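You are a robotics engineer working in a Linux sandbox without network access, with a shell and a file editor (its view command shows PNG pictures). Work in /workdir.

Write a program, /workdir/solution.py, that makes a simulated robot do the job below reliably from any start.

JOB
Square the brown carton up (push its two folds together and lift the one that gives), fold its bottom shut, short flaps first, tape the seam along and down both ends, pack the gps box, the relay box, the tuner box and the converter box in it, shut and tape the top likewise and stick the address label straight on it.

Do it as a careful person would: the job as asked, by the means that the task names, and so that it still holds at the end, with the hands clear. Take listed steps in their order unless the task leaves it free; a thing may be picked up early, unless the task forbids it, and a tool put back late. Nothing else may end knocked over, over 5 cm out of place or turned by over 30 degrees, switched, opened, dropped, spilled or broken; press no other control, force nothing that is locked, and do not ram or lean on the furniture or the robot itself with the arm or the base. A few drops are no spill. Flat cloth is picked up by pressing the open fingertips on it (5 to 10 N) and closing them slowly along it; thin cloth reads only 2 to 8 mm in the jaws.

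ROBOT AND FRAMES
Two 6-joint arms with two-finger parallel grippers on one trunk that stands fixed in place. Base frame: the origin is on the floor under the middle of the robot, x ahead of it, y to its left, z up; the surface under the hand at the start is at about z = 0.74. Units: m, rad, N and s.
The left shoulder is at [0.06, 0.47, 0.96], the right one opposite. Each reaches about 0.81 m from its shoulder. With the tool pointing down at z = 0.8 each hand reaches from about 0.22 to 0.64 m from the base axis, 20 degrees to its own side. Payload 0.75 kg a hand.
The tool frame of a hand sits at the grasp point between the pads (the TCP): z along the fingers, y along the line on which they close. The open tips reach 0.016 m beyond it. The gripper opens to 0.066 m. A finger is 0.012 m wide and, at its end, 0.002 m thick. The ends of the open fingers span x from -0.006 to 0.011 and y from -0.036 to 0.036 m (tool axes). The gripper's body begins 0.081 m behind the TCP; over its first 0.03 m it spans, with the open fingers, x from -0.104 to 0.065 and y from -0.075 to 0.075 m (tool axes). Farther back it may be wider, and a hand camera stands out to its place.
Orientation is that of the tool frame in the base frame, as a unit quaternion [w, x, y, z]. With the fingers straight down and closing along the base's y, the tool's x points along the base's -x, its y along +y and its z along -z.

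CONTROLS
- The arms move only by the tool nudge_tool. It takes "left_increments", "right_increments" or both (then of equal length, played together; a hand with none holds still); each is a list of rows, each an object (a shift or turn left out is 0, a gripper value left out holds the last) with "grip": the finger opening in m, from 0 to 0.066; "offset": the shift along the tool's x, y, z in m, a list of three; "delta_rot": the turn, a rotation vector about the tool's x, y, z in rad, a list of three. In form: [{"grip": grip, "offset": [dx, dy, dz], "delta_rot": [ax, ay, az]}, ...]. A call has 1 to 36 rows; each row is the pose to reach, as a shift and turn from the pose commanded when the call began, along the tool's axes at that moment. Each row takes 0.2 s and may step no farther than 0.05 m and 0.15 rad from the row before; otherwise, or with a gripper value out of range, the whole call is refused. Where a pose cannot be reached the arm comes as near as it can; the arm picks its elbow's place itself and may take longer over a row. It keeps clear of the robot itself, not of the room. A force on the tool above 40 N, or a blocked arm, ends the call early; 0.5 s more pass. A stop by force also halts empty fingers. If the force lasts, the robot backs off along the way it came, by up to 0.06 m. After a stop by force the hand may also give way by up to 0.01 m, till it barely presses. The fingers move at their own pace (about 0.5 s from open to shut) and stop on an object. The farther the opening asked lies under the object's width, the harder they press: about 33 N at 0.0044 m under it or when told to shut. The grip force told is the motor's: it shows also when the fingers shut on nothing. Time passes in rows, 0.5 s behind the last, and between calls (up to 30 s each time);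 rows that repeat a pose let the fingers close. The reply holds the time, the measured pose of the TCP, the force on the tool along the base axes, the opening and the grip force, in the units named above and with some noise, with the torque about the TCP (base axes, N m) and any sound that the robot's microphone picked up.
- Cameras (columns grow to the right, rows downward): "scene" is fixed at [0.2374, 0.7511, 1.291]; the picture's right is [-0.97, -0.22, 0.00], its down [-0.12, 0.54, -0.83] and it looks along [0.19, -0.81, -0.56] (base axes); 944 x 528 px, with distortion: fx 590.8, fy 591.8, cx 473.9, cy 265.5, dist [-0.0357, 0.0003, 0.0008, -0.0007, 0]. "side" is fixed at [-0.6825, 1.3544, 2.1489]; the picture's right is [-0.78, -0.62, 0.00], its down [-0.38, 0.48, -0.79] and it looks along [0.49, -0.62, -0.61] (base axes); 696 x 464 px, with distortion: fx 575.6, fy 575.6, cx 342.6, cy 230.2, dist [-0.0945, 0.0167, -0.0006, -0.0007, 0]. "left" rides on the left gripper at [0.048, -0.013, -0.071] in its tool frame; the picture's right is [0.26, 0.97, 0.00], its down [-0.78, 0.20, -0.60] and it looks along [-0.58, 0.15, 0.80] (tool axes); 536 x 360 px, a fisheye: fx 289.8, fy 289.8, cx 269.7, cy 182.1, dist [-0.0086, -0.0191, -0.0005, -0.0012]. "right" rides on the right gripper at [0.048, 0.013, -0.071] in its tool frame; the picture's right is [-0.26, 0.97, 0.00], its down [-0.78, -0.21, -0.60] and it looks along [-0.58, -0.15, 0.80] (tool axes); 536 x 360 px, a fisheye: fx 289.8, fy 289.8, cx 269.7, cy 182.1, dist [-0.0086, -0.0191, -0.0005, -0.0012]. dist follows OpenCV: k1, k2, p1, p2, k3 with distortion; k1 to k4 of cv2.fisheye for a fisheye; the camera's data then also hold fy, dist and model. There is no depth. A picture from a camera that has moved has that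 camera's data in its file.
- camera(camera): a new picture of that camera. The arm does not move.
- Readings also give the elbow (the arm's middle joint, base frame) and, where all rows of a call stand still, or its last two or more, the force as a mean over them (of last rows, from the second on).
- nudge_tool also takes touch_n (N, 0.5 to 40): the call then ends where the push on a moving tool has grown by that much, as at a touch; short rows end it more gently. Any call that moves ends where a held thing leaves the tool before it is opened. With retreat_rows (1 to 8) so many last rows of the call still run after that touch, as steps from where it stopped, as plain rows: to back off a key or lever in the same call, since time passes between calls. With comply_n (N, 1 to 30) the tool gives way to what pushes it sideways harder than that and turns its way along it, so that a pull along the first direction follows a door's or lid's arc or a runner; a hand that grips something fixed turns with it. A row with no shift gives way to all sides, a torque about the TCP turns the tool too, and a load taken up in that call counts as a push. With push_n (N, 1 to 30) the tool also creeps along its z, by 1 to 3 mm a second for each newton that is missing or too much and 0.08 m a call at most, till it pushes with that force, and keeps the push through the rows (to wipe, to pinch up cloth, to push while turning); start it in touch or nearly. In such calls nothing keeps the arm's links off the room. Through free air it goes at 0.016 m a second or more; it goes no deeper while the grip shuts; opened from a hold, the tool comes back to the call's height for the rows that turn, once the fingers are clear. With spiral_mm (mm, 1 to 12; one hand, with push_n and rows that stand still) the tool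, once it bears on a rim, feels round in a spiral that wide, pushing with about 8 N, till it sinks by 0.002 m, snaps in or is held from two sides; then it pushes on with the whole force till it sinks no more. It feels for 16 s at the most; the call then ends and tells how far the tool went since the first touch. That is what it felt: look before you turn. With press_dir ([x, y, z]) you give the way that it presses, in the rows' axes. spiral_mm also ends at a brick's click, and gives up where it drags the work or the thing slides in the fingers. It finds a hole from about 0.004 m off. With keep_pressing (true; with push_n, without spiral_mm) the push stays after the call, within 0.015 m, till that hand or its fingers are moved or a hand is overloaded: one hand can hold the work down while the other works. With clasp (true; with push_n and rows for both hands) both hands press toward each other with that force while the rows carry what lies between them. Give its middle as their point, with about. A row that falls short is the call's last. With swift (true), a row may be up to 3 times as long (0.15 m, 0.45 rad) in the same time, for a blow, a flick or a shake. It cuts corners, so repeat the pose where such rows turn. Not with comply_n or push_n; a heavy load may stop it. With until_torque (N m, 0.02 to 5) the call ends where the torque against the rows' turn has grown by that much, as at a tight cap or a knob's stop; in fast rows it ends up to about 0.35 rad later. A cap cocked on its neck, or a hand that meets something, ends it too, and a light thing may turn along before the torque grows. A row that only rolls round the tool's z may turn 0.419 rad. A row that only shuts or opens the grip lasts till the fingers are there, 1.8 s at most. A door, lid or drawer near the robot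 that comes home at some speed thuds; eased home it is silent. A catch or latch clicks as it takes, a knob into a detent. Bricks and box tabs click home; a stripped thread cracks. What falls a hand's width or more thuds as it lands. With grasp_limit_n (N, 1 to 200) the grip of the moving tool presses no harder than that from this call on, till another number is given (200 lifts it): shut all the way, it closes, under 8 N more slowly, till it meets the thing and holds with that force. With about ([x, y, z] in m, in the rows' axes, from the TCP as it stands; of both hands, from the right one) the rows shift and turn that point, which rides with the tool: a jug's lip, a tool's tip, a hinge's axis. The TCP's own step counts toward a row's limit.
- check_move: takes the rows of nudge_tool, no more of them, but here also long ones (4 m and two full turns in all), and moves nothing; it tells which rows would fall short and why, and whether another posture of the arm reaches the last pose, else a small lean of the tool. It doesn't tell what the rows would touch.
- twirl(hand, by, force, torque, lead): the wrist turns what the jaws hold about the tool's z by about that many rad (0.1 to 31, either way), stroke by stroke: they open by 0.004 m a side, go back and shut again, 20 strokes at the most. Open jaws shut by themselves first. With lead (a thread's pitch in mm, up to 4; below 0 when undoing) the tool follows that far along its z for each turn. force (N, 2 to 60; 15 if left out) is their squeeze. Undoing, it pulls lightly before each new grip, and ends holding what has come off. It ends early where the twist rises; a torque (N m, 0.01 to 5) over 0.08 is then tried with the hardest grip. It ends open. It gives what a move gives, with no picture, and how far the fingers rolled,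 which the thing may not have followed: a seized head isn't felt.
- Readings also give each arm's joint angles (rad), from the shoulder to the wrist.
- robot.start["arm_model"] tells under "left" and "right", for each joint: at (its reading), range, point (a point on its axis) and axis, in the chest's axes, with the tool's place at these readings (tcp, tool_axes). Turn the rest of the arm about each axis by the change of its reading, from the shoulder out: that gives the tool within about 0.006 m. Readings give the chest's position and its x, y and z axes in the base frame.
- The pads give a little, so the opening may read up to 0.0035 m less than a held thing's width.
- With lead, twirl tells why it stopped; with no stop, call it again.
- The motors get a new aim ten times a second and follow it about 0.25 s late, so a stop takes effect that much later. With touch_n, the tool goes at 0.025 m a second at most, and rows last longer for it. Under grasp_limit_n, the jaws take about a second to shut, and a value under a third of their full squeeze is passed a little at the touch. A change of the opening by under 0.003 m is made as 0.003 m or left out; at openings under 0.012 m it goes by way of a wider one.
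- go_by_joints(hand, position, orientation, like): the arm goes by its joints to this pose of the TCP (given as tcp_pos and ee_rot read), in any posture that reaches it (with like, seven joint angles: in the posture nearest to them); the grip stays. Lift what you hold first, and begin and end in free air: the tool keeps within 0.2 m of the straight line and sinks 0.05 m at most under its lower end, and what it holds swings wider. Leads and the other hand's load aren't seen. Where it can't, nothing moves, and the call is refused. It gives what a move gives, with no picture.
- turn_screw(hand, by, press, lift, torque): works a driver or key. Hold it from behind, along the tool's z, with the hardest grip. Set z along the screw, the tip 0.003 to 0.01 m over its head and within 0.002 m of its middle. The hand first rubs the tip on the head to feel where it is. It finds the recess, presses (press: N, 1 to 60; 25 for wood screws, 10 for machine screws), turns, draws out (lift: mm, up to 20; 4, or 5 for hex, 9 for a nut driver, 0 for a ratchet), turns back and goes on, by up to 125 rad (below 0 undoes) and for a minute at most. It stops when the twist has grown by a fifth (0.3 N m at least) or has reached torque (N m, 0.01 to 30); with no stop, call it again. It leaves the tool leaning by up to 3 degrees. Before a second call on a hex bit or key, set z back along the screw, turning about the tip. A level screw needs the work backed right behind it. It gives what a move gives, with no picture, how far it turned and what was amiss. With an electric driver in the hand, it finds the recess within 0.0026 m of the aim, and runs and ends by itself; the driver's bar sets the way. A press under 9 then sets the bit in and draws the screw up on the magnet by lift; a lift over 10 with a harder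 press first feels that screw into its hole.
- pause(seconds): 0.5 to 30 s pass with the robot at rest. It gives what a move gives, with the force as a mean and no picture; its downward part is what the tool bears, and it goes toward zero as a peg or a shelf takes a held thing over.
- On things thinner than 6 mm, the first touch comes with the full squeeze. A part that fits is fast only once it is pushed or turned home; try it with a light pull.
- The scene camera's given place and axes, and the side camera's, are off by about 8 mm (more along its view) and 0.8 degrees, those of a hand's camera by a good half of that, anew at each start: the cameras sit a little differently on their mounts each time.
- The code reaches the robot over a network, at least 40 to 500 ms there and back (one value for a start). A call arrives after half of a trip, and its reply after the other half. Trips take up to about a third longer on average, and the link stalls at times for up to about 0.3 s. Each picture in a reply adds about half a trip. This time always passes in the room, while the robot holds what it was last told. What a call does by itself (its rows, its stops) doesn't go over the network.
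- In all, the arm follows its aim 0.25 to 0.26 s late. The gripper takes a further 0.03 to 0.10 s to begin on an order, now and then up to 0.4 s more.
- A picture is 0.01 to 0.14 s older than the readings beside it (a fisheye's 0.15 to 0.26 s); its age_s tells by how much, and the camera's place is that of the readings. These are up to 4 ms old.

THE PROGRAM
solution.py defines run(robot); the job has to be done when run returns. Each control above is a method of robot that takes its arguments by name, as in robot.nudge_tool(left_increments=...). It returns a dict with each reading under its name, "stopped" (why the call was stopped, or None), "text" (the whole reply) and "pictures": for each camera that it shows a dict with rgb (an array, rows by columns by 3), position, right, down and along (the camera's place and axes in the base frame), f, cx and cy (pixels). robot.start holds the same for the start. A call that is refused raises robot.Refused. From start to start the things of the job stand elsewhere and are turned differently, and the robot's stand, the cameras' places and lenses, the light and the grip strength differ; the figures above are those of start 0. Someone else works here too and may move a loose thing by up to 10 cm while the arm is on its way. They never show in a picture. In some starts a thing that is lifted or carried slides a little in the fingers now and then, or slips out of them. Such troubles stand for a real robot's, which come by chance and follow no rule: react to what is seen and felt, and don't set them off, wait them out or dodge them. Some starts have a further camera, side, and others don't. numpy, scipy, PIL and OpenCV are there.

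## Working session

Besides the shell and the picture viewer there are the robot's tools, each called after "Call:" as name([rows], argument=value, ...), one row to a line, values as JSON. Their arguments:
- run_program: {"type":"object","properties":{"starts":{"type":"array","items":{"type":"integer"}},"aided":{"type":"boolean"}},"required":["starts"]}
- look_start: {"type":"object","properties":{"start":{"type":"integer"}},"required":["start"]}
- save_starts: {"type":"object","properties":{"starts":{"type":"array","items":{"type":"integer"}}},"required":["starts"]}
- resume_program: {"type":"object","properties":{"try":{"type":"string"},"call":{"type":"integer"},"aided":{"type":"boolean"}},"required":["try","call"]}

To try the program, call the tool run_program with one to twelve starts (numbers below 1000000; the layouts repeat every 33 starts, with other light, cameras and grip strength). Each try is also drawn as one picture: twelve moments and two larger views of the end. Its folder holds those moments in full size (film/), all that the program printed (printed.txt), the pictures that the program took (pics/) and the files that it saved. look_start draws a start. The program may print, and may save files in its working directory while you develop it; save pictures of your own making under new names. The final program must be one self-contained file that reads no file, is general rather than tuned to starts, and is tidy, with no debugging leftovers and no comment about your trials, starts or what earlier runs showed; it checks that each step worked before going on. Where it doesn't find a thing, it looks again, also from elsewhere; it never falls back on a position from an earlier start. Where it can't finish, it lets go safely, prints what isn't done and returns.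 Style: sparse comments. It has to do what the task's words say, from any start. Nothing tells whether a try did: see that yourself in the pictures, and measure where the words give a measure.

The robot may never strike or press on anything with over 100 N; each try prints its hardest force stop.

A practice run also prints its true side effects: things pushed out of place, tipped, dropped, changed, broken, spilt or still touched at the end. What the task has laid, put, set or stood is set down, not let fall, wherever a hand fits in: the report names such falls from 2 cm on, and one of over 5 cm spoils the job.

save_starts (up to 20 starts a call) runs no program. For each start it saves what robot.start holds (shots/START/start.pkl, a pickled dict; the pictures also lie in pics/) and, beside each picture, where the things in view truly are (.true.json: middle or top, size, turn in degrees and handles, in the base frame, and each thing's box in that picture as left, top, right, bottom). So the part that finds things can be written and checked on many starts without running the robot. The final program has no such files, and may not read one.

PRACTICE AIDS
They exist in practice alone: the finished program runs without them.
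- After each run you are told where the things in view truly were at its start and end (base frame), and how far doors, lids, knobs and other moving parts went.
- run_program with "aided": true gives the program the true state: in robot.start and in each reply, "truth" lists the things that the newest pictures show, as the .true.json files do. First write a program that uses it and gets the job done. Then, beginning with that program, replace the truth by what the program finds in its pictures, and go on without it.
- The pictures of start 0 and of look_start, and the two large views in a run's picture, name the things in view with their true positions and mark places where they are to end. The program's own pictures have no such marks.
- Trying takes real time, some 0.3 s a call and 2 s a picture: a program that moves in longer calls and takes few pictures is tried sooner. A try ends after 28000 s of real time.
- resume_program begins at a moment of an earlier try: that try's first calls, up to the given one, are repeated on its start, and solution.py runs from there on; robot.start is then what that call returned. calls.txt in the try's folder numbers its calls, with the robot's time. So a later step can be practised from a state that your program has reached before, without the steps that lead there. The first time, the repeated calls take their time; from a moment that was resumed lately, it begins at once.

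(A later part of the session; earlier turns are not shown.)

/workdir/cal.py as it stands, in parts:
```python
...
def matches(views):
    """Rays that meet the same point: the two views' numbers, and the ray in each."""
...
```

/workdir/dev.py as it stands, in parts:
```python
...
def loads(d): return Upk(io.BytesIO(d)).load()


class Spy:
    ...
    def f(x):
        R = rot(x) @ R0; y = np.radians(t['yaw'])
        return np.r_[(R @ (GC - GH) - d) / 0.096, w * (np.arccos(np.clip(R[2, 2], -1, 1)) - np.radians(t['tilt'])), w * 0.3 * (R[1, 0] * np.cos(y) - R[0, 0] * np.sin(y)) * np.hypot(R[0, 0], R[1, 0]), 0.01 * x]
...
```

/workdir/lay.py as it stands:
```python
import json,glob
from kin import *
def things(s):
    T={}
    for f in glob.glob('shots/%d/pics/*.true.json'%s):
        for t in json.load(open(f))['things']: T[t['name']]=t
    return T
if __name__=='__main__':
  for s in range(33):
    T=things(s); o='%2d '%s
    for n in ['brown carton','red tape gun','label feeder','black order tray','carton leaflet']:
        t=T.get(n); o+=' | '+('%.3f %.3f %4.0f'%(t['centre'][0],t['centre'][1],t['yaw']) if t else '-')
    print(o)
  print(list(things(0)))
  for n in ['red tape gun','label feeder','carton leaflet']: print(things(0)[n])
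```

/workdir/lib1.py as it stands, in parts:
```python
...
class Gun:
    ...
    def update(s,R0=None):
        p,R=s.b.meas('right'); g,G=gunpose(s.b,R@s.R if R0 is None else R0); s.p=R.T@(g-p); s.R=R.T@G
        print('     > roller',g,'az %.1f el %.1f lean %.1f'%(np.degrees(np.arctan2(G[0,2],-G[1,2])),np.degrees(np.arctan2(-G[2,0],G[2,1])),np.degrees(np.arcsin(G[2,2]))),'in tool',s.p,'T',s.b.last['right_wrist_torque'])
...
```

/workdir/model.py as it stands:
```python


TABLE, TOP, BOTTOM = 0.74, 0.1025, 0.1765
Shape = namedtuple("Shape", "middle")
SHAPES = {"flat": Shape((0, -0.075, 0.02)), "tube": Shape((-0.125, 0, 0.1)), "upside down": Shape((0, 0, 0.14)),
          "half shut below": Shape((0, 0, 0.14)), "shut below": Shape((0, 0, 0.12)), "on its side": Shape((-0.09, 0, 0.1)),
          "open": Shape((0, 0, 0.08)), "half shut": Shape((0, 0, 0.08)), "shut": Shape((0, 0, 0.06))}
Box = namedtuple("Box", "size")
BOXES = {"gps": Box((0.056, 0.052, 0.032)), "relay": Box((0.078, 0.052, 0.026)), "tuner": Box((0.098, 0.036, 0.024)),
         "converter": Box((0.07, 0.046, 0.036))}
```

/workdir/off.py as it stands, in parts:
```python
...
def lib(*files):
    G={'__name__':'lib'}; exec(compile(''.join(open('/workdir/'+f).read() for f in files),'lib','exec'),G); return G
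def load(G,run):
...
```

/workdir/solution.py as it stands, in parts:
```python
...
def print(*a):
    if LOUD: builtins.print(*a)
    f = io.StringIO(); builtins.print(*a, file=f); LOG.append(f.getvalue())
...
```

```bash
cd /workdir && cat aid.py dev.py e13.py go lg mk; cat dry.py
```

```text
FINDS = []
DRY = {}
def now(n): return TRUTH.get('brown carton ' + n, {}).get('now', 0)
def true_carton():
    t = TRUTH['brown carton']; c = t['centre']; s = -0.075 * cos(now('left wall'))
    F = pose((c[0], c[1], TABLE), Rz(wrap(t['yaw'] + 90, 180)))
    if t['tilt'] < 30: return ('flat', F) if now('left wall') < 45 else ('tube', F @ pose((0.1255, s, 0)))
    if t['tilt'] > 150: return 'on its side', F @ pose((0.0545, s, 0))
    end, names, x = ('bottom', ('upside down', 'half shut below', 'shut below'), 0.0768) if c[2] > 0.83 else ('top', ('open', 'half shut', 'shut'), -0.0768)
    a = lambda *w: min(now('%s %s flap' % (k, end)) for k in w)
    return names[2 if a('front', 'back') > 75 else 1 if a('left', 'right') > 75 else 0], F @ pose((x, s, 0))
def record(name, views, args, r):
    FINDS.append((name, list(views), args, r, dict(TRUTH))); return r
def true_gun():
    t = TRUTH['red tape gun']; R = Rz(heading(vec(*t['centre']) - t['handles'][0]) - 10.25); return pose(t['centre'] - R @ vec(-0.141, 0.05, 0), R)
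def true_box(name):
    t = TRUTH[name + ' box']; return pose((*t['centre'][:2], t['foot_top_z'][0]), Rz(t['yaw'] + (0 if name == 'gps' else 90)))
def true_tray(): t = TRUTH['black order tray']; return pose((*t['centre'][:2], TABLE), Rz(t['yaw']))
def true_label(): t = TRUTH['address label']; return pose(t['centre'], Rz(t['yaw'] + 90))
def true_held(at): return GRASP if DRY else inv(gun_truth((at @ inv(GRASP))[:3, :3], 0)) @ at
def find_carton(views, near, states):
    if DRY: return states[0], (true_carton()[1] if len(views) > 6 else near)
    return record('carton', views, (near, states), true_carton())
def find_gun(views): return record('gun', views, (), true_gun())
def find_tray(views): return record('tray', views, (), true_tray())
def find_label(views): return record('label', views, (), true_label())
def find_box(views, name): return record('box', views, (name,), true_box(name))
def find_held(views, at):
    H = true_held(at); D = GRASP @ inv(H); print('   held off', (D[:3, 3] * 1000).round(), np.degrees(rotvec(D[:3, :3])).round())
    return record('held', views, (at,), H)
def box_show(name): t = TRUTH[name + ' box']; print('   at', (apply(inv(true_carton()[1]), t['centre']) * 1000).round(), t['yaw'], t['tilt'])
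def label_show(t='', B=np.eye(4)):
    l = TRUTH['address label']; print('   label', t, (apply(inv(B), l['centre']) * 1000).round(), 'yaw %.0f' % (l['yaw'] - heading(B[:3, 0])), l['tilt'], (vec(*l['foot_top_z']) - B[2, 3]) * 1000)
_look = look
def look(b, *hands):
    v = _look(b, *hands); f = traceback.extract_stack()[-2]; record('look', v, (f.name, b.robot.n), None); return v


# ------------------------------------------------------------ development only
import pickle, glob, traceback
np.set_printoptions(precision=4, suppress=True, linewidth=200)
CAL34 = {'left': (vec(1.5, 1.2, -2.2, 15., -17.3, 32.) / 1000, vec(0, 0.0005, 0.0016)),
         'right': (vec(-1.8, -2.4, -1.8, -12.8, 7.9, 40.7) / 1000, vec(0, 0.002, -0.0016))}
TRUTH = {}
STATES = []
PICS = []
SHOWN = {}


import io
class Pk(pickle.Pickler):
    def persistent_id(s, o): return o.__name__ if isinstance(o, type) and globals().get(o.__name__) is o and o.__module__ == __name__ else None
class Upk(pickle.Unpickler):
    def persistent_load(s, n): return globals()[n]
def dumps(o):
    f = io.BytesIO(); Pk(f, 2).dump(o); return f.getvalue()
def loads(d): return Upk(io.BytesIO(d)).load()


class Spy:
    def __init__(s, robot):
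        s.r, s.start, s.Refused, s.n, s.t = robot, robot.start, robot.Refused, 0, 0
        s.note(robot.start)

    def note(s, r):
        for t in r.get('truth', []):
            o = TRUTH.get(t['name'])
            if o and 'shirt' not in t['name'] and 'towel' not in t['name'] and 'cloth' not in t['name'] and 'centre' in t and 'moves' not in t and 'left_tcp_pos' in r and norm(vec(*t['centre']) - o['centre']) > 0.008:
                d = min(norm(vec(*r[h + '_tcp_pos']) - t['centre']) for h in HANDS)
                if d > 0.2 or abs(t['centre'][2] - o['centre'][2]) < 0.002 and t['name'] != 'brown carton': print('MOVED', s.n, t['name'], o['centre'], o['yaw'], t['centre'], t['yaw'], '%.2f' % d)
            TRUTH[t['name']] = t
        s.fresh = r.get('truth', [])
        s.t = r.get('t', s.t)
        if 'left_tcp_pos' in r: s.last = {k: v for k, v in r.items() if k.startswith(HANDS)}

    def __getattr__(s, k):
        def call(**kw):
            r = getattr(s.r, k)(**kw); s.n += 1; s.note(r)
            if k == 'camera': PICS.append((s.n, kw['camera'], r['pictures'][kw['camera']], s.last, dict(TRUTH), [t['name'] for t in s.fresh]))
            extra = {k: v for k, v in r.items() if (k not in s.start or k == 'heard') and 'allow a turn' not in k and 'mean' not in k and 'so far' not in k}
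            if extra and k == 'nudge_tool': print('EXTRA', *extra.values())
            return r
        return call


def short(name):
    return ''.join('k' if w == 'back' else w[0] for w in name.split()[2:])


def show(b, tag='', hands=HANDS):
    o = '%s [%d t%.0f]' % (tag, b.robot.n, b.robot.t)
    for h in hands:
        a = b.arm[h]; o += ' %s%d,%d,%d F%d,%d,%d' % (h[0], *(a.lag * 1000).round(), *a.force.round())
        if np.abs(a.aim - a.read).max() > 0.15: o += ' dq%s' % (a.aim - a.read).round(2)
    T = sorted(b.robot.fresh, key=lambda t: t['name'])
    w = {short(t['name']): '%s=%.0f' % (short(t['name']), t['now']) for t in T if 'now' in t and short(t['name']) not in ('kw', 'rw')}
    w.update({'c': '%d,%d,%d y%d t%d' % (*np.round(np.array(t['centre']) * 1000), t['yaw'], t['tilt']) for t in T if t['name'] == 'brown carton'})
    print(o, '|', *[v for k, v in w.items() if SHOWN.get(k, k + '=0') != v.replace('-0', '0')]); SHOWN.update({k: v.replace('-0', '0') for k, v in w.items()})
    r = b.robot; b.robot = None; rep = b.reply; b.reply = None
    STATES.append((r.n, tag, dumps(b.__dict__), dict(TRUTH))); b.robot, b.reply = r, rep


def snap(b, *names):
    for n in names: b.robot.camera(camera=n)


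def fresh(robot, cls=None):
    b = (cls or Bot)(Spy(robot))
    for h in HANDS: b.arm[h].offsets, b.arm[h].shift = CAL34[h]
    return b


def resumed(robot, run, n, cls=None):
    S = pickle.load(open(glob.glob('/workdir/runs/%s*/states.pkl' % run)[0], 'rb'))
    STATES.extend(e for e in S if e[0] <= n); e = STATES[-1]; assert e[0] == n, [x[0] for x in S]
    b = object.__new__(cls or Bot); b.__dict__.update(loads(e[2])); TRUTH.update(e[3])
    b.robot = Spy(robot); b.robot.n = n; b.reply = robot.start
    for a in b.arm.values(): a.push = getattr(a, 'push', NO_PUSH); a.flip = getattr(a, 'flip', 1); a.burden = getattr(a, 'burden', None); a.grip = getattr(a, 'grip', 0 if a.width < 0.03 else OPEN); a.working = getattr(a, 'working', vec(0, 0, TIP))
    return b


import builtins
LOG = []
LOUD = []
def print(*a):
    if LOUD: builtins.print(*a)
    f = io.StringIO(); builtins.print(*a, file=f); LOG.append(f.getvalue())
def safe(f):
    def run(robot):
        try: f(robot)
        except Exception:
            t = traceback.format_exc().splitlines(); print([l.split()[-3] + l.split()[-1] for l in t if 'solution.py' in l], t[-1])
            if not LOUD: builtins.print(''.join(LOG[-3:]))
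        finally: pickle.dump(STATES, open('states.pkl', 'wb')); open('finds.pkl', 'wb').write(dumps(FINDS)); open('log.txt', 'w').write(''.join(LOG))
    return run


def carton_truth():
    t = TRUTH['brown carton']; c = t['centre']
    return pose((c[0], c[1], 0.74), Rz(t['yaw'] + 90))
def upright_truth():
    t = TRUTH['brown carton']; R = Rz(t['yaw'] + 90); lw = TRUTH['brown carton left wall']
    if t['tilt'] < 45 or t['centre'][2] < 0.78: return pose((0.42, -0.06, 0.9165), Rz(22))
    c = t['centre'] + R @ vec(0.0768, -0.075 * cos(lw['now']), 0)
    k = TRUTH['brown carton back wall']['centre']
    return pose((c[0], c[1], t['centre'][2] + 0.0505), R)
def gun_truth(R0, w=1.0):
    from scipy.optimize import least_squares
    GC, GH = vec(-0.141, 0.05, 0), vec(-0.235, 0.033, 0)
    t = TRUTH['red tape gun']; c = vec(*t['centre']); d = c - vec(*t['handles'][0])
    def f(x):
        R = rot(x) @ R0; y = np.radians(t['yaw'])
        return np.r_[(R @ (GC - GH) - d) / 0.096, w * (np.arccos(np.clip(R[2, 2], -1, 1)) - np.radians(t['tilt'])), w * 0.3 * (R[1, 0] * np.cos(y) - R[0, 0] * np.sin(y)) * np.hypot(R[0, 0], R[1, 0]), 0.01 * x]
    R = rot(least_squares(f, np.zeros(3) + 0.01).x) @ R0
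    return pose(c - R @ GC, R)
def gun_show(b, H, B=np.eye(4)):
    if 'Fake' in str(b.robot.r): return H
    if not any(t['name'] == 'red tape gun' for t in b.robot.fresh): print('   gun unseen'); return H
    G = gun_truth((b.right.at @ inv(H))[:3, :3], 0); D = inv(b.right.at @ inv(H)) @ G; L = inv(B) @ G
    print('   roller', (L[:3, 3] * 1000).round(), 'el %.0f' % np.degrees(np.arctan2(-L[2, 0], L[2, 1])), 'off', (D[:3, 3] * 1000).round(), np.degrees(rotvec(D[:3, :3])).round(), 'w%.1f' % (b.right.width * 1000), b.reply['right_wrist_torque'])
    return inv(G) @ b.right.at
def trial(b, C, lean):
    left, right = b.left, b.right
    def stop(F, y, z, pitch=78.5, push=NO_PUSH): return corner_at(F, (0, y, z), pointing(-90, pitch, 180), push=push)
    def lead(F, y, z, push=NO_PUSH): return corner_at(F, (0.005, y, z), Ry(-lean) @ pointing(90, 78, 170), 0.012, 0.02, push)
    def corner(arm, side=0.0): return apply(inv(C) @ arm.at, CORNER + vec(0, side, 0))
    b.move(left=stop(C, 0.116, 0.025), right=lead(C, -0.27, 0.03))
    b.move(speed=0.04, left=stop(C, 0.116, 0.0, push=-UP * 7), right=lead(C, -0.27, 0.004, -UP * 7))
    for h in HANDS: b.bear(h, -UP * 7, 0.01)
    low, z = corner(left)[2], corner(right, 0.012)[2]; touch = z
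    b.move(speed=0.03, left=stop(C, 0.116, low, push=vec(0, -2, -6)), right=[lead(C, -0.252, z, vec(0, 3, -5)), lead(C, -0.252, z, vec(0, 9, -5))])
    _, y, z = corner(right, 0.012)
    def arc(a, force, slant=1.0):
        return lead(C, y + 0.15 * (1 - cos(a)), z + 0.15 * sin(a) - 0.005 + 0.003 * min(a / 45, 1), vec(0, cos(a * slant), -sin(a * slant)) * force)
    def span(): return norm(corner(right, 0.012) - corner(left))
    first = span()
    b.move(speed=0.025, right=[lead(C, y, z, vec(0, 7, 0)), arc(12, 8, 0)], left=stop(C, 0.116, low, push=vec(0, -2, -6)))
    flat = span(); out = 'lean %.1f: low %.1f %.1f touch %.1f z %.1f y %.0f span %.0f lift %.1f' % (lean, low * 1000, (corner(left)[2] - low) * 1000, touch * 1000, (z - touch) * 1000, y * 1000, first * 1000, (first - flat) * 1000)
    if first - flat < 0.012:
        b.move(speed=0.04, hold=2, right=arc(12, 20, slant=0.5), left=stop(C, 0.116, low, push=vec(0, -8.4, -5)))
        b.robot.camera(camera='scene')
        out += ' push %.1f lw %.0f t%d' % ((flat - span()) * 1000, now('left wall'), TRUTH['brown carton']['tilt'])
        if flat - span() < 0.02: b.move(speed=0.04, right=[arc(12, 6, 0), arc(2, 5, 0)], left=stop(C, 0.116, low, push=-UP * 7))
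    builtins.print(out)
    b.move(speed=0.05, right=[Way(right.at), shifted(right.at, UP * 0.01 - C[:3, 1] * 0.01)], left=stop(C, 0.12, 0.02))
    b.move(right=lead(C, -0.266, 0.04))
    b.robot.camera(camera='scene')
@safe
def run(robot):
    b = Bot(Spy(robot)); prepare(b); goal = room_for_flat(b.discs); drag(b, goal)
    for lean in (8.5, 6.5, 10.5, 4, 13, 1, 16, 8.5):
        b.carton = true_carton()[1]
        if gap(b.carton, goal)[0] > 0.025: b.move(left=shifted(b.left.goal, UP * 0.08), right=shifted(b.right.goal, UP * 0.08)); drag(b, goal)
        C = b.carton
        b.swing(flips=dict.fromkeys(HANDS, 1), left=corner_at(C, (0, 0.116, 0.04), pointing(-90, 78.5, 180)), right=corner_at(C, (0, -0.266, 0.04), pointing(90, 78, 180)))
        trial(b, C, lean)
#!/bin/bash
# go            -> whole job;   go RUN CALL 'python code' -> resume
if [ -z "$1" ]; then cat > main.py <<X
@safe
def run(robot):
    b = Bot(Spy(robot))
    for step in STEPS[:${N:-99}]: step(b); show(b, '== ' + step.__name__)
X
else cat > main.py <<X
@safe
def run(robot):
    b = resumed(robot, '$1', $2)
    $3
    for step in STEPS[${4:-99}:${N:-99}]: step(b); show(b, '== ' + step.__name__)
X
fi
./mk see.py cal.py model.py ${EYES:-aid.py} job.py main.py
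#!/bin/bash
# lg RUN START 'regex' : compact log lines
grep -E "$3" runs/$1_start$2/log.txt | sed 's/ F[-0-9]*,[-0-9]*,[-0-9]*//g; s/ \[[0-9]* t[0-9]*\]//; s/  */ /g; s/\. / /g' | cut -c1-${W:-90} | tr '\n' ';' | cut -c1-${C:-1500}; echo
#!/bin/bash
cat core.py dev.py $@ > solution.py
# kinematic dry run of solution.py:  dry.py layout|RUN:CALL [-v]
import sys,pickle,glob,numpy as np,os,io,contextlib
G={'__name__':'sol'}; exec(compile(open('/workdir/solution.py').read(),'solution.py','exec'),G); globals().update({k:v for k,v in G.items() if k[:2]!='__'})
import lay
BALL=np.array([(0,0,0,.014),(0,0,-.045,.035),(0,.055,-.095,.025),(0,-.055,-.095,.025),(-.085,0,-.085,.032),(-.05,0,-.1,.025),(.048,0,-.08,.022),(0,0,-.14,.04),(0,0,-.2,.035)]); RAD=np.r_[BALL[:,3],[.033]*4]
EDGE=np.array([(x,y,z) for xs,ys in (((-.015,.015),(-.075,.075)),((.065,),(-.02,.02)),((-.104,),(-.025,.025))) for x in xs for y in ys for z in (-.081,-.111)]+[(x,y,z) for x in (-.03,.03) for y in (-.03,.03) for z in (-.15,-.22)])
def balls(h,q):
    T=forward(h,q); P=apply(T,BALL[:,:3]); e=SHOULDER[h]+UPPER*Rz(SIDE[h]*np.degrees(q[0]))@vec(np.sin(q[1]+CRANK),0,np.cos(q[1]+CRANK))
    return np.vstack([P,np.linspace(P[-1],e,6)[1:5]])
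class Fake:
    class Refused(Exception): pass
    def __init__(s,arg):
        s.start=pickle.load(open('/workdir/shots/1/start.pkl','rb')); s.t=0; s.log=[]; s.full=[]; s.pics=s.start['pictures']
        s.q={h:np.delete(s.start[h+'_joint angles'],2) for h in HANDS}; s.g={h:0.066 for h in HANDS}
        s.cmd={h:forward(h,s.q[h]) for h in HANDS}
        if ':' in arg:
            r,n=arg.split(':'); e=[e for e in pickle.load(open(sorted(glob.glob('/workdir/runs/%s*/states.pkl'%r))[0],'rb')) if e[0]<=int(n)][-1]
            d=loads(e[2]); s.truth=list(e[3].values())
            for h in HANDS: s.q[h]=d['arm'][h].read; s.cmd[h]=d['arm'][h].sent
        else: s.truth=list(LAY[int(arg)].values())
        s.start=s.reply()
    def reply(s):
        r=dict(s.start); r.update(t=s.t,truth=s.truth,stopped=None)
        for h in HANDS: r[h+'_joint angles']=np.insert(s.q[h],2,0).tolist(); r[h+'_gripper_width']=s.g[h]
        return r
    def go(s,h,T):
        c=[inverse(h,T,f) for f in (1,-1)]
        if c[0] is None: print('DRY out of reach',h,T[:3,3],'t%d'%s.t); return
        q=min(c,key=lambda q:np.abs(q-s.q[h]).sum())+SAG[0]+SAG[1]*own_weight(h,s.q[h])
        if np.abs(q-s.q[h]).max()>0.4: print('DRY jump t%d'%s.t,h,s.q[h].round(2),q.round(2))
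        s.q[h]=q; s.cmd[h]=T; s.full.append((h,s.t,q)); s.log.append((h,s.t,own_weight(h,q)[1],abs(q[4]),abs(q[3]),abs(q[5]),(T[:3,3]-0.2*T[:3,2])[1]))
    def go_by_joints(s,hand,position,orientation,like):
        w,x,y,z=orientation; s.q[hand]=np.delete(like,2); s.go(hand,pose(position,Rotation.from_quat([x,y,z,w]).as_matrix())); s.t+=1; return s.reply()
    def nudge_tool(s,**k):
        R={h:k[h+'_increments'] for h in HANDS if h+'_increments' in k}; T0=dict(s.cmd); n=len(next(iter(R.values()))); near=low=9
        for i in range(n):
            for h in R:
                r=R[h][i]; T=T0[h]@pose(r['offset'],rot(r['delta_rot'])); d=gap(T,s.cmd[h])
                if d[0]>0.05 or d[1]>0.15: print('DRY row too long t%d'%s.t,h,d)
                s.go(h,T); s.g[h]=r.get('grip',s.g[h])
            A,B=(balls(h,s.q[h]) for h in HANDS); near=min(near,(norm(A[:,None]-B[None],axis=2)-RAD[:,None]-RAD[None]).min())
            for h in R:
                P=apply(forward(h,s.q[h]),EDGE); low=min(low,np.maximum(P[:,0]-0.2,P[:,2]-0.833).min())
        if low<float(os.environ.get('LOW',0.006)): print('DRY platform %.0f t%d'%(low*1000,s.t),[f.name+':%d'%f.lineno for f in traceback.extract_stack() if f.filename=='solution.py'][-4:-3])
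        if near<float(os.environ.get('NEAR',0.012)): print('DRY near %.0f t%d'%(near*1000,s.t),[f.name+':%d'%f.lineno for f in traceback.extract_stack() if f.filename=='solution.py'][-5:-3])
        s.t+=n*0.2+0.7; return s.reply()
    def camera(s,**k): return dict(pictures=s.pics,truth=s.truth)
    def pause(s,seconds): s.t+=seconds; return s.reply()
GT=[]
_t=G['tape']
def tp(b,r): GT.append(b.robot.t); _t(b,r); GT.append(b.robot.t)
G['tape']=tp
LAY=pickle.load(open('/workdir/layouts.pkl','rb')); os.chdir('/tmp'); DRY['on']=1; LOUD.append(1); print=builtins.print; G['calibrate']=lambda *a:9999; G['dumps']=lambda o:b''
for arg in [a for a in sys.argv[1:] if a!='-v']:
    TRUTH.clear(); f=Fake(arg)
    if os.environ.get('GUN'):
        x,y,a=eval(os.environ['GUN']); t=[t for t in f.truth if t['name']=='red tape gun'][0]; t['centre']=[x,y,.769]; t['handles']=[(vec(x,y,.769)+Rz(a)@vec(-.094,-.017,0)).tolist()]
    out=io.StringIO()
    with contextlib.redirect_stdout(out): run(f)
    L=out.getvalue().splitlines()
    o=arg+' t%d'%f.t
    for h in HANDS:
        M=np.array([l[1:] for l in f.log if l[0]==h])
        if len(M): o+=' %s M%.1f@%d q5 %.2f@%d'%(h[0],M[:,1].max(),M[M[:,1].argmax(),0],M[:,4].max(),M[M[:,4].argmax(),0])+(' ymin %.2f@%d'%(M[:,5].min(),M[M[:,5].argmin(),0]) if h=='right' else '')
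    M=np.array([l[1:] for l in f.log if l[0]=='right']); o+=' gun '+' '.join('%.1f'%M[(M[:,0]>a)&(M[:,0]<=e),1].max() for a,e in zip(GT[::2],GT[1::2])); GT.clear(); print(o)
    for i,l in enumerate(L):
        if '-v' in sys.argv or l.startswith(('DRY',"['")): print('  ',l[:170], '' if '-v' in sys.argv else '<- '+next((m[:24] for m in L[i::-1] if ' t' in m and m[0] not in " D['"),''))
if os.environ.get('Q'):
    h,a,e=os.environ['Q'].split(); seen=None
    for l in f.full:
        if l[0]==h and float(a)<=l[1]<=float(e) and (seen is None or np.abs(l[2]-seen).max()>0.3): print('%.0f'%l[1],l[2].round(2)); seen=l[2]
if os.environ.get('P'):
    for l in f.full[:int(os.environ['P'])]: T=forward(l[0],l[2]); print(l[0][0],l[2].round(2),T[:3,3].round(3),apply(T,(-.11,0,-.085)).round(3))
```

Call:
run_program(starts=[9,6,10], aided=true)

```text
start 9: the program ran to its end; ended at 234 s after 152 calls; force stops 1, the hardest at 40 N; side effects: none; picture: runs/124_start9/film.png
truly, at the start (base frame, m): brown carton middle [0.496, 0.02, 0.742], turned -86.0 degrees; gps box middle [0.508, 0.242, 0.76], turned 17.0 degrees; brown carton inside top [0.452, 0.017, 0.818], turned -86.0 degrees; relay box middle [0.592, 0.275, 0.757], turned 17.0 degrees; tuner box middle [0.47, 0.359, 0.756], turned 17.0 degrees; converter box middle [0.558, 0.392, 0.762], turned 17.0 degrees; address label middle [0.41, -0.482, 0.815], turned -100.0 degrees; brown carton back bottom flap middle [0.418, -0.135, 0.751], turned to 0.0 degrees (shut 90.0, open 0.0); brown carton front bottom flap middle [0.407, 0.014, 0.742], turned to 0.0 degrees (shut 90.0, open 0.0); brown carton left bottom flap middle [0.409, 0.049, 0.748], turned to 0.0 degrees (shut 90.0, open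 0.0); brown carton back wall middle [0.506, -0.129, 0.751], turned to 178.0 degrees (shut 90.0, open 0.0); brown carton left wall middle [0.494, 0.055, 0.748], turned to 2.0 degrees (shut 90.0, open 0.0); brown carton back top flap middle [0.595, -0.123, 0.751], turned to 0.0 degrees (shut 90.0, open 0.0); black order tray middle [0.532, 0.32, 0.747], turned 17.0 degrees; red tape gun middle [0.559, -0.29, 0.769], turned -7.0 degrees; brown carton left top flap middle [0.578, 0.061, 0.748], turned to 0.0 degrees (shut 90.0, open 0.0)
truly, at the end (base frame, m): brown carton middle [0.447, 0.039, 0.742], turned -87.0 degrees; gps box middle [0.506, 0.257, 0.76], turned 14.0 degrees; brown carton inside top [0.402, 0.037, 0.818], turned -87.0 degrees; relay box middle [0.591, 0.286, 0.757], turned 13.0 degrees; tuner box middle [0.473, 0.375, 0.756], turned 14.0 degrees; converter box middle [0.562, 0.404, 0.762], turned 14.0 degrees; address label middle [0.41, -0.482, 0.815], turned -100.0 degrees; brown carton left wall middle [0.445, 0.074, 0.748], turned to 2.0 degrees (shut 90.0, open 0.0); brown carton left top flap middle [0.53, 0.079, 0.748], turned to 0.0 degrees (shut 90.0, open 0.0); brown carton left bottom flap middle [0.36, 0.07, 0.748], turned to 0.0 degrees (shut 90.0, open 0.0); red tape gun middle [0.559, -0.29, 0.769], turned -3.0 degrees; brown carton back wall middle [0.455, -0.111, 0.751], turned to 178.0 degrees (shut 90.0, open 0.0); brown carton front top flap middle [0.535, 0.044, 0.742], turned to 0.1 degrees (shut 90.0, open 0.0); brown carton back bottom flap middle [0.366, -0.115, 0.751], turned to 0.0 degrees (shut 90.0, open 0.0); brown carton front bottom flap middle [0.358, 0.034, 0.742], turned to 0.1 degrees (shut 90.0, open 0.0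); brown carton back top flap middle [0.543, -0.106, 0.751], turned to 0.0 degrees (shut 90.0, open 0.0)
truly, parts that move: brown carton back bottom flap turns from 90 (shut) to 0 (open) degrees: 0 at the start, 0 to 0 on the way, 0 at the end; brown carton front bottom flap turns from 90 (shut) to 0 (open) degrees: 0 at the start, 0 to 0.1 on the way, 0.1 at the end; brown carton left bottom flap turns from 90 (shut) to 0 (open) degrees: 0 at the start, 0 to 0 on the way, 0 at the end; brown carton back wall turns from 90 (shut) to 0 (open) degrees: 178 at the start, 167.3 to 178 on the way, 178 at the end; brown carton left wall turns from 90 (shut) to 0 (open) degrees: 2 at the start, 2 to 12.7 on the way, 2 at the end; brown carton back top flap turns from 90 (shut) to 0 (open) degrees: 0 at the start, 0 to 0 on the way, 0 at the end; brown carton left top flap turns from 90 (shut) to 0 (open) degrees: 0 at the start, 0 to 0 on the way, 0 at the end; brown carton front top flap turns from 90 (shut) to 0 (open) degrees: 0 at the start, 0 to 0.1 on the way, 0.1 at the end
lean 8.5: low -2.4 0.8 touch -0.2 z 1.2 y -251 span 371 lift 2.7 push 3.6 lw 13 t0
lean 6.5: low -2.4 0.8 touch -0.8 z 0.6 y -256 span 375 lift 7.6 push 0.5 lw 2 t4
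lean 10.5: low -2.8 0.6 touch 0.5 z 0.9 y -255 span 375 lift 6.1 push 3.3 lw 12 t0
lean 4.0: low -2.6 1.1 touch -1.3 z 0.1 y -252 span 371 lift 3.0 push 0.3 lw 2 t4
dragged [139 t216] l-1,-3,1 F4,-3,-2 r2,-1,2 F0,0,-3 |
EXTRA the force on the tool passed its limit at 40 N (the readings are from after the stop); the commanded pose is now the measured one
['441,run', '1252,run', '1227,trial', '305,move', '271,play'] <run_path>.Stopped: stopped in row 5 (right hand): the force on the tool passed its limit at 40 N (the readings are from after the stop); the commanded pose is now the measured one

start 6: the program ran to its end; ended at 72 s after 61 calls; force stops 1, the hardest at 40 N; side effects: none; picture: runs/124_start6/film.png
truly, at the start (base frame, m): brown carton middle [0.452, 0.061, 0.742], turned -92.0 degrees; gps box middle [0.571, 0.326, 0.76], turned 72.0 degrees; brown carton inside top [0.407, 0.063, 0.818], turned -92.0 degrees; relay box middle [0.592, 0.414, 0.757], turned 72.0 degrees; tuner box middle [0.454, 0.362, 0.756], turned 72.0 degrees; converter box middle [0.476, 0.452, 0.762], turned 72.0 degrees; address label middle [0.421, -0.525, 0.815], turned -96.0 degrees; black order tray middle [0.521, 0.39, 0.747], turned 72.0 degrees; brown carton back bottom flap middle [0.357, -0.085, 0.751], turned to 0.0 degrees (shut 90.0, open 0.0); brown carton right bottom flap middle [0.359, -0.12, 0.744], turned to -0.0 degrees (shut 90.0, open 0.0); brown carton front bottom flap middle [0.363, 0.065, 0.742], turned to 0.0 degrees (shut 90.0, open 0.0); brown carton left bottom flap middle [0.368, 0.099, 0.748], turned to 0.0 degrees (shut 90.0, open 0.0); brown carton back wall middle [0.446, -0.089, 0.751], turned to 178.0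 degrees (shut 90.0, open 0.0); brown carton left wall middle [0.453, 0.096, 0.748], turned to 2.0 degrees (shut 90.0, open 0.0); brown carton left top flap middle [0.538, 0.093, 0.748], turned to 0.0 degrees (shut 90.0, open 0.0); brown carton back top flap middle [0.534, -0.092, 0.751], turned to 0.0 degrees (shut 90.0, open 0.0)
truly, at the end (base frame, m): brown carton middle [0.446, 0.035, 0.742], turned -91.0 degrees; gps box middle [0.571, 0.326, 0.76], turned 72.0 degrees; brown carton inside top [0.402, 0.036, 0.818], turned -91.0 degrees; relay box middle [0.592, 0.414, 0.757], turned 72.0 degrees; tuner box middle [0.454, 0.362, 0.756], turned 72.0 degrees; converter box middle [0.476, 0.452, 0.762], turned 72.0 degrees; address label middle [0.421, -0.525, 0.815], turned -96.0 degrees; brown carton left wall middle [0.447, 0.07, 0.748], turned to 2.0 degrees (shut 90.0, open 0.0); brown carton left bottom flap middle [0.362, 0.071, 0.748], turned to 0.0 degrees (shut 90.0, open 0.0); brown carton right bottom flap middle [0.358, -0.149, 0.744], turned to -0.0 degrees (shut 90.0, open 0.0); brown carton left top flap middle [0.532, 0.068, 0.748], turned to 0.0 degrees (shut 90.0, open 0.0); brown carton back wall middle [0.443, -0.115, 0.751], turned to 178.0 degrees (shut 90.0, open 0.0); brown carton front bottom flap middle [0.358, 0.036, 0.742], turned to 0.1 degrees (shut 90.0, open 0.0); brown carton back bottom flap middle [0.354, -0.113, 0.751], turned to 0.0 degrees (shut 90.0, open 0.0); brown carton front top flap middle [0.535, 0.033, 0.742], turned to 0.1 degrees (shut 90.0, open 0.0); brown carton back top flap middle [0.532, -0.117, 0.751], turned to 0.0 degrees (shut 90.0, open 0.0)
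truly, parts that move: brown carton back bottom flap turns from 90 (shut) to 0 (open) degrees: 0 at the start, 0 to 0 on the way, 0 at the end; brown carton right bottom flap turns from 90 (shut) to 0 (open) degrees: -0 at the start, -0 to -0 on the way, -0 at the end; brown carton front bottom flap turns from 90 (shut) to 0 (open) degrees: 0 at the start, 0 to 0.1 on the way, 0.1 at the end; brown carton left bottom flap turns from 90 (shut) to 0 (open) degrees: 0 at the start, 0 to 0 on the way, 0 at the end; brown carton back wall turns from 90 (shut) to 0 (open) degrees: 178 at the start, 178 to 178 on the way, 178 at the end; brown carton left wall turns from 90 (shut) to 0 (open) degrees: 2 at the start, 2 to 2 on the way, 2 at the end; brown carton left top flap turns from 90 (shut) to 0 (open) degrees: 0 at the start, 0 to 0 on the way, 0 at the end; brown carton back top flap turns from 90 (shut) to 0 (open) degrees: 0 at the start, 0 to 0 on the way, 0 at the end
dragged [49 t59] l0,-3,2 F4,-3,-2 r2,-1,2 F0,-1,-2 | 446,35,742 y-91 t0
EXTRA the force on the tool passed its limit at 40 N (the readings are from after the stop); the commanded pose is now the measured one
['441,run', '1252,run', '1227,trial', '305,move', '271,play'] <run_path>.Stopped: stopped in row 6 (right hand): the force on the tool passed its limit at 40 N (the readings are from after the stop); the commanded pose is now the measured one

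start 10: the program ran to its end; ended at 91 s after 62 calls; force stops 1, the hardest at 40 N; side effects: none; picture: runs/124_start10/film.png
truly, at the start (base frame, m): brown carton middle [0.401, 0.036, 0.742], turned -80.0 degrees; gps box middle [0.456, 0.405, 0.76], turned -167.0 degrees; brown carton inside top [0.357, 0.028, 0.818], turned -80.0 degrees; relay box middle [0.37, 0.376, 0.757], turned -167.0 degrees; tuner box middle [0.486, 0.285, 0.756], turned -167.0 degrees; converter box middle [0.397, 0.258, 0.762], turned -167.0 degrees; address label middle [0.373, -0.498, 0.815], turned -95.0 degrees; black order tray middle [0.427, 0.328, 0.747], turned -167.0 degrees; brown carton left top flap middle [0.478, 0.086, 0.748], turned to 0.0 degrees (shut 90.0, open 0.0); brown carton back bottom flap middle [0.341, -0.127, 0.751], turned to 0.0 degrees (shut 90.0, open 0.0); brown carton front bottom flap middle [0.314, 0.02, 0.742], turned to 0.0 degrees (shut 90.0, open 0.0); brown carton left bottom flap middle [0.311, 0.055, 0.748], turned to 0.0 degrees (shut 90.0, open 0.0); brown carton left wall middle [0.395, 0.071, 0.748], turned to 2.0 degrees (shut 90.0, open 0.0); brown carton back wall middle [0.428, -0.111, 0.751], turned to 178.0 degrees (shut 90.0, open 0.0); brown carton front top flap middle [0.488, 0.052, 0.742], turned to 0.0 degrees (shut 90.0, open 0.0); blue cloth middle [0.78, 0.425, 0.762], its own corners [[0.7, 0.465, 0.749], [0.725, 0.435, 0.741], [0.827, 0.326, 0.741], [0.773, 0.508, 0.746]], 21% lying open
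truly, at the end (base frame, m): brown carton middle [0.446, 0.042, 0.742], turned -89.0 degrees; gps box middle [0.456, 0.405, 0.76], turned -167.0 degrees; brown carton inside top [0.401, 0.041, 0.818], turned -89.0 degrees; relay box middle [0.37, 0.376, 0.757], turned -167.0 degrees; tuner box middle [0.486, 0.285, 0.756], turned -167.0 degrees; converter box middle [0.397, 0.258, 0.762], turned -167.0 degrees; address label middle [0.373, -0.498, 0.815], turned -95.0 degrees; red tape gun middle [0.483, -0.298, 0.769], turned -3.0 degrees; brown carton left wall middle [0.445, 0.077, 0.748], turned to 2.0 degrees (shut 90.0, open 0.0); brown carton right bottom flap middle [0.365, -0.145, 0.744], turned to 0.0 degrees (shut 90.0, open 0.0); brown carton left bottom flap middle [0.36, 0.075, 0.748], turned to 0.0 degrees (shut 90.0, open 0.0); brown carton left top flap middle [0.53, 0.079, 0.748], turned to 0.0 degrees (shut 90.0, open 0.0); brown carton back wall middle [0.449, -0.108, 0.751], turned to 178.0 degrees (shut 90.0, open 0.0); brown carton right top flap middle [0.535, -0.141, 0.744], turned to -0.0 degrees (shut 90.0, open 0.0); brown carton back bottom flap middle [0.36, -0.11, 0.751], turned to 0.0 degrees (shut 90.0, open 0.0); brown carton front bottom flap middle [0.357, 0.04, 0.742], turned to 0.1 degrees (shut 90.0, open 0.0)
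truly, parts that move: brown carton left top flap turns from 90 (shut) to 0 (open) degrees: 0 at the start, 0 to 0 on the way, 0 at the end; brown carton back bottom flap turns from 90 (shut) to 0 (open) degrees: 0 at the start, 0 to 0 on the way, 0 at the end; brown carton front bottom flap turns from 90 (shut) to 0 (open) degrees: 0 at the start, 0 to 0.1 on the way, 0.1 at the end; brown carton left bottom flap turns from 90 (shut) to 0 (open) degrees: 0 at the start, 0 to 0 on the way, 0 at the end; brown carton left wall turns from 90 (shut) to 0 (open) degrees: 2 at the start, 2 to 2 on the way, 2 at the end; brown carton back wall turns from 90 (shut) to 0 (open) degrees: 178 at the start, 178 to 178 on the way, 178 at the end; brown carton front top flap turns from 90 (shut) to 0 (open) degrees: 0 at the start, 0 to 0.1 on the way, 0.1 at the end; brown carton back top flap turns from 90 (shut) to 0 (open) degrees: 0 at the start, 0 to 0 on the way, 0 at the end
dragged [49 t73] l3,0,1 F5,-3,-3 r0,0,1 F3,2,-3 | 446,42,742 y-89 t0
EXTRA the force on the tool passed its limit at 40 N (the readings are from after the stop); the commanded pose is now the measured one
['441,run', '1252,run', '1227,trial', '305,move', '271,play'] <run_path>.Stopped: stopped in row 8 (right hand): the force on the tool passed its limit at 40 N (the readings are from after the stop); the commanded pose is now the measured one
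```

```bash
cd /workdir && sed -n 1227p solution.py; grep -n "" runs/124_start6/calls.txt | tail -14 | cut -c1-220; cat runs/124_start6/log.txt | tail -5; python3 - <<'E'
import json
d=json.load(open([f for f in __import__('glob').glob('shots/6/pics/*scene*.true.json')][0]))
for t in (d if isinstance(d,list) else d['things']):
    if 'carton' in t['name']: print(t)
E
```

```text
    b.move(speed=0.03, left=stop(C, 0.116, low, push=vec(0, -2, -6)), right=[lead(C, -0.252, z, vec(0, 3, -5)), lead(C, -0.252, z, vec(0, 9, -5))])
48:48 56.7 s nudge_tool
49:49 58.9 s nudge_tool
50:50 60.5 s nudge_tool
51:51 61.5 s nudge_tool
52:52 62.6 s pause
53:53 62.6 s camera
54:54 62.7 s camera
55:55 64.1 s nudge_tool
56:56 65.5 s nudge_tool
57:57 67.4 s nudge_tool
58:58 68.4 s nudge_tool
59:59 70.1 s nudge_tool
60:60 70.9 s go_by_joints
61:61 71.7 s go_by_joints
inliers 4627
prepared [42 t43] l0,1,-3 F-3,1,-2 r-1,2,1 F-3,-2,-2 | lw=2 452,61,742 y-92 t0
dragged [49 t59] l0,-3,2 F4,-3,-2 r2,-1,2 F0,-1,-2 | 446,35,742 y-91 t0
EXTRA the force on the tool passed its limit at 40 N (the readings are from after the stop); the commanded pose is now the measured one
['441,run', '1252,run', '1227,trial', '305,move', '271,play'] <run_path>.Stopped: stopped in row 6 (right hand): the force on the tool passed its limit at 40 N (the readings are from after the stop); the commanded pose is now the measured one
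{'name': 'brown carton', 'centre': [0.452, 0.061, 0.742], 'size': [0.22, 0.101, 0.004], 'yaw': -92.0, 'tilt': 0, 'foot_top_z': [0.74, 0.743]}
{'name': 'brown carton inside', 'top': [0.407, 0.063, 0.818], 'size': [0.208, 0.138], 'yaw': -92.0}
{'name': 'brown carton back bottom flap', 'centre': [0.357, -0.085, 0.751], 'handles': [[0.326, -0.12, 0.751]], 'moves': 'turns', 'axis': [-0.04, -1.0, 0.0], 'pivot': [0.395, -0.087, 0.751], 'now': 0.0, 'shut_open': [90.0, 0.0], 'box': [481, 289, 547, 315]}
{'name': 'brown carton right bottom flap', 'centre': [0.359, -0.12, 0.744], 'handles': [[0.331, -0.095, 0.744]], 'moves': 'turns', 'axis': [0.04, 1.0, -0.03], 'pivot': [0.398, -0.122, 0.744], 'now': -0.0, 'shut_open': [90.0, 0.0], 'box': [510, 299, 546, 311]}
{'name': 'brown carton front bottom flap', 'centre': [0.363, 0.065, 0.742], 'handles': [[0.334, 0.101, 0.742]], 'moves': 'turns', 'axis': [0.04, 1.0, 0.0], 'pivot': [0.401, 0.063, 0.742], 'now': 0.0, 'shut_open': [90.0, 0.0], 'box': [441, 307, 510, 331]}
{'name': 'brown carton left bottom flap', 'centre': [0.368, 0.099, 0.748], 'handles': [[0.337, 0.077, 0.749]], 'moves': 'turns', 'axis': [-0.04, -1.0, 0.03], 'pivot': [0.406, 0.098, 0.748], 'now': 0.0, 'shut_open': [90.0, 0.0], 'box': [441, 305, 492, 330]}
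{'name': 'brown carton back wall', 'centre': [0.446, -0.089, 0.751], 'moves': 'turns', 'axis': [-1.0, 0.04, 0.0], 'pivot': [0.441, -0.199, 0.749], 'now': 178.0, 'shut_open': [90.0, 0.0], 'box': [463, 278, 534, 306]}
{'name': 'brown carton left wall', 'centre': [0.453, 0.096, 0.748], 'moves': 'turns', 'axis': [-1.0, 0.04, 0.0], 'pivot': [0.45, 0.021, 0.749], 'now': 2.0, 'shut_open': [90.0, 0.0], 'box': [425, 294, 480, 320]}
{'name': 'brown carton left top flap', 'centre': [0.538, 0.093, 0.748], 'handles': [[0.568, 0.092, 0.748]], 'moves': 'turns', 'axis': [0.04, 1.0, -0.03], 'pivot': [0.5, 0.094, 0.748], 'now': 0.0, 'shut_open': [90.0, 0.0], 'box': [419, 285, 463, 306]}
{'name': 'brown carton back top flap', 'centre': [0.534, -0.092, 0.751], 'handles': [[0.564, -0.093, 0.751]], 'moves': 'turns', 'axis': [0.04, 1.0, 0.0], 'pivot': [0.496, -0.091, 0.751], 'now': 0.0, 'shut_open': [90.0, 0.0], 'box': [452, 270, 515, 293]}
```

```bash
cd /workdir && cat off.py; cat > zc.py <<'E'
import off,sys,glob,builtins
G=off.lib('core.py','dev.py','see.py','cal.py','model.py'); globals().update({k:v for k,v in G.items() if k[:2]!='__'}); print=builtins.print
for r in sys.argv[1:]:
    F=loads(open('runs/%s/finds.pkl'%r,'rb').read())
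    views=[f for f in F if f[0]=='gun'][0][1]
    I,J,U,V=matches(views); T=np.array([v.frame for v in views])
    u,v=np.einsum('nij,nj->ni',T[I,:3,:3],U),np.einsum('nij,nj->ni',T[J,:3,:3],V); a,c=T[I,:3,3],T[J,:3,3]
    n=np.cross(u,v); s=(np.cross(c-a,v)*n).sum(1)/(n*n).sum(1); t=(np.cross(c-a,u)*n).sum(1)/(n*n).sum(1)
    P,Q=a+s[:,None]*u,c+t[:,None]*v; ok=(norm(P-Q,axis=1)<0.001)&(norm(n,axis=1)>0.15)&(np.abs(P[:,2]-0.74)<0.03)
    P=(P+Q)[ok]/2; h,e=np.histogram(P[:,2]-0.74,np.arange(-0.02,0.031,0.002))
    print(r,len(P),h)
    for a in (views[0].arm,views[1].arm): print('   ',(a.offsets*1000).round(),(a.shift*1000).round(1),(a.mount[:3,3]*1000).round(1))
E
python3 zc.py 124_start9 124_start6 124_start10 121_start1 121_start2 121_start5 121_start7 121_start8
```

```text
# offline helpers: load a run's pictures as Views
import sys,glob,pickle,numpy as np,cv2,os
def lib(*files):
    G={'__name__':'lib'}; exec(compile(''.join(open('/workdir/'+f).read() for f in files),'lib','exec'),G); return G
def load(G,run):
    d=sorted(glob.glob('/workdir/runs/'+run+('' if 'start' in run else '*')))[-1]
    P=pickle.load(open(d+'/pics.pkl','rb')); arms={h:G['Arm'](h) for h in ('left','right')}; V=[]
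    for n,h,pic,last,T,fresh,*rest in P:
        if h not in arms: continue
        a=arms[h]; a.read=np.delete(last[h+'_joint angles'],2); a.width=last[h+'_gripper_width']
        v=G['View'](a,pic); v.n,v.T,v.fresh,v.last,v.tag=n,T,fresh,last,(rest[0] if rest else ''); V.append(v)
    return arms,V
124_start9 778 [ 7 10  4 10 20 30 36 40 39 25 44 23 68 50 34 30 13 11 23 27 22 42 44 61 52]
    [  8.  14.   1. -27.   8.  42.] [ 0.  -0.4  0.7] [ 52.2 -13.2 -72.5]
    [ 20.  14.   2. -62.  14. -11.] [-0.   0.4 -0.7] [ 49.6  15.2 -72.6]
124_start6 913 [ 7  4  5 14 10 18 31 54 67 56 41 49 40 42 62 54 52 40 34 15 23 58 60 21 41]
    [-25.   8.  -0.  60.   5.  -3.] [0.1 1.2 1.4] [ 49.1 -10.6 -63.3]
    [  3.   8.  -7.  14. -18.  22.] [-0.1 -1.2 -1.4] [ 53.1  13.  -70. ]
124_start10 707 [ 2  3  5  5 13 15 25 29 29 40 40 34 31 34 46 41 32 37 34 17  7 17 30 62 71]
    [-39.  -4.   6.  51.  41.   6.] [0.1 2.2 0.2] [ 42.4 -15.  -67.4]
    [  6.   1.   1.  51. -64.  29.] [-0.1 -2.2 -0.2] [ 39.4  13.4 -69.7]
121_start1 614 [ 2  0  5  1  4  7  7 20 23 34 58 51 46 41 28 34 38 39 25 18 15 17 17 26 50]
    [  0.  -6.   2.  15. -18.  38.] [-0.  -0.4  0.7] [ 39.4 -11.2 -58.8]
    [ -1.  -5.  -1. -14.   9.  33.] [ 0.   0.4 -0.7] [ 46.6  16.5 -70.6]
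121_start2 689 [ 1  0  1  6  4  6  7 10 11 21 59 50 48 50 29 61 77 64 32 29 22 12 17 25 45]
    [  9.   2.  -5. -34.  11. -55.] [ 0.  -0.5 -0.1] [ 47.8 -11.7 -74.4]
    [  9.   3. -10. -13.  -1. -26.] [-0.   0.5  0.1] [ 53.3  13.1 -77.9]
121_start5 922 [  1   2   6   4   7   7  29  42  49  58  43  46  40  32  54  58  53  44  26  20  14  17  55 150  59]
    [  9.   1.   6. -27. -23. -17.] [-0.   0.3  0.4] [ 41.7 -10.2 -63.1]
    [  2.   4.  -4. -10.   0.   9.] [ 0.  -0.3 -0.4] [ 49.5  15.2 -74.9]
121_start7 791 [ 3  5  3  4 11 15 16 53 40 36 31 31 36 58 91 54 24 15 19  7 18 23 63 85 41]
    [-15.   1.   5.  41. -22. -23.] [0.1 1.  0.6] [ 44.2 -10.5 -68. ]
    [  9.  14. -13. -27.  -5. -25.] [-0.1 -1.  -0.6] [ 52.9  15.3 -72.7]
121_start8 758 [ 1  3  3  4  6  6 10 15 25 40 55 64 46 45 36 52 61 36 36 48 25 17 23 39 48]
    [  5.  -7.  13. -38. -11.  33.] [ 0.  -0.7 -0.1] [ 56.3 -15.  -79.2]
    [ 15.   5.  -8. -21. -13.  33.] [-0.   0.7  0.1] [ 49.2  15.9 -74.6]
```

```bash
cd /workdir && cat > zc.py <<'E'
import off,sys,glob,builtins
G=off.lib('core.py','dev.py','see.py','cal.py','model.py'); globals().update({k:v for k,v in G.items() if k[:2]!='__'}); print=builtins.print
import matplotlib
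E
python3 -c "import matplotlib" ; cat > zc.py <<'E'
import off,sys,glob,builtins
G=off.lib('core.py','dev.py','see.py','cal.py','model.py'); globals().update({k:v for k,v in G.items() if k[:2]!='__'}); print=builtins.print
ims=[]
for r in sys.argv[1:]:
    F=loads(open('runs/%s/finds.pkl'%r,'rb').read())
    views=[f for f in F if f[0]=='gun'][0][1]
    I,J,U,V=matches(views); T=np.array([v.frame for v in views])
    u,v=np.einsum('nij,nj->ni',T[I,:3,:3],U),np.einsum('nij,nj->ni',T[J,:3,:3],V); a,c=T[I,:3,3],T[J,:3,3]
    n=np.cross(u,v); s=(np.cross(c-a,v)*n).sum(1)/(n*n).sum(1); t=(np.cross(c-a,u)*n).sum(1)/(n*n).sum(1)
    P,Q=a+s[:,None]*u,c+t[:,None]*v; ok=(norm(P-Q,axis=1)<0.002)&(norm(n,axis=1)>0.1)
    print(r,len(I),ok.sum(),'cross',((I%2)!=(J%2)).sum())
    P=(P+Q)[ok]/2
    im=np.full((520,700,3),255,np.uint8)
    for p in P:
        z=np.clip((p[2]-0.74)/0.03,-1,1); col=(0,0,0) if abs(z)>=1 else cv2.applyColorMap(np.uint8([[128+127*z]]),cv2.COLORMAP_JET)[0,0].tolist()
        cv2.circle(im,(int(350-p[1]*500),int(520-p[0]*500)),2,col,-1)
    ims.append(im)
cv2.imwrite('v/a.png',np.hstack(ims))
E
python3 zc.py 124_start9 121_start5
```

```text
124_start9 4863 3474 cross 1978
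121_start5 4742 3775 cross 1750Traceback (most recent call last):
  File "<string>", line 1, in <module>
    import matplotlib
ModuleNotFoundError: No module named 'matplotlib'
```

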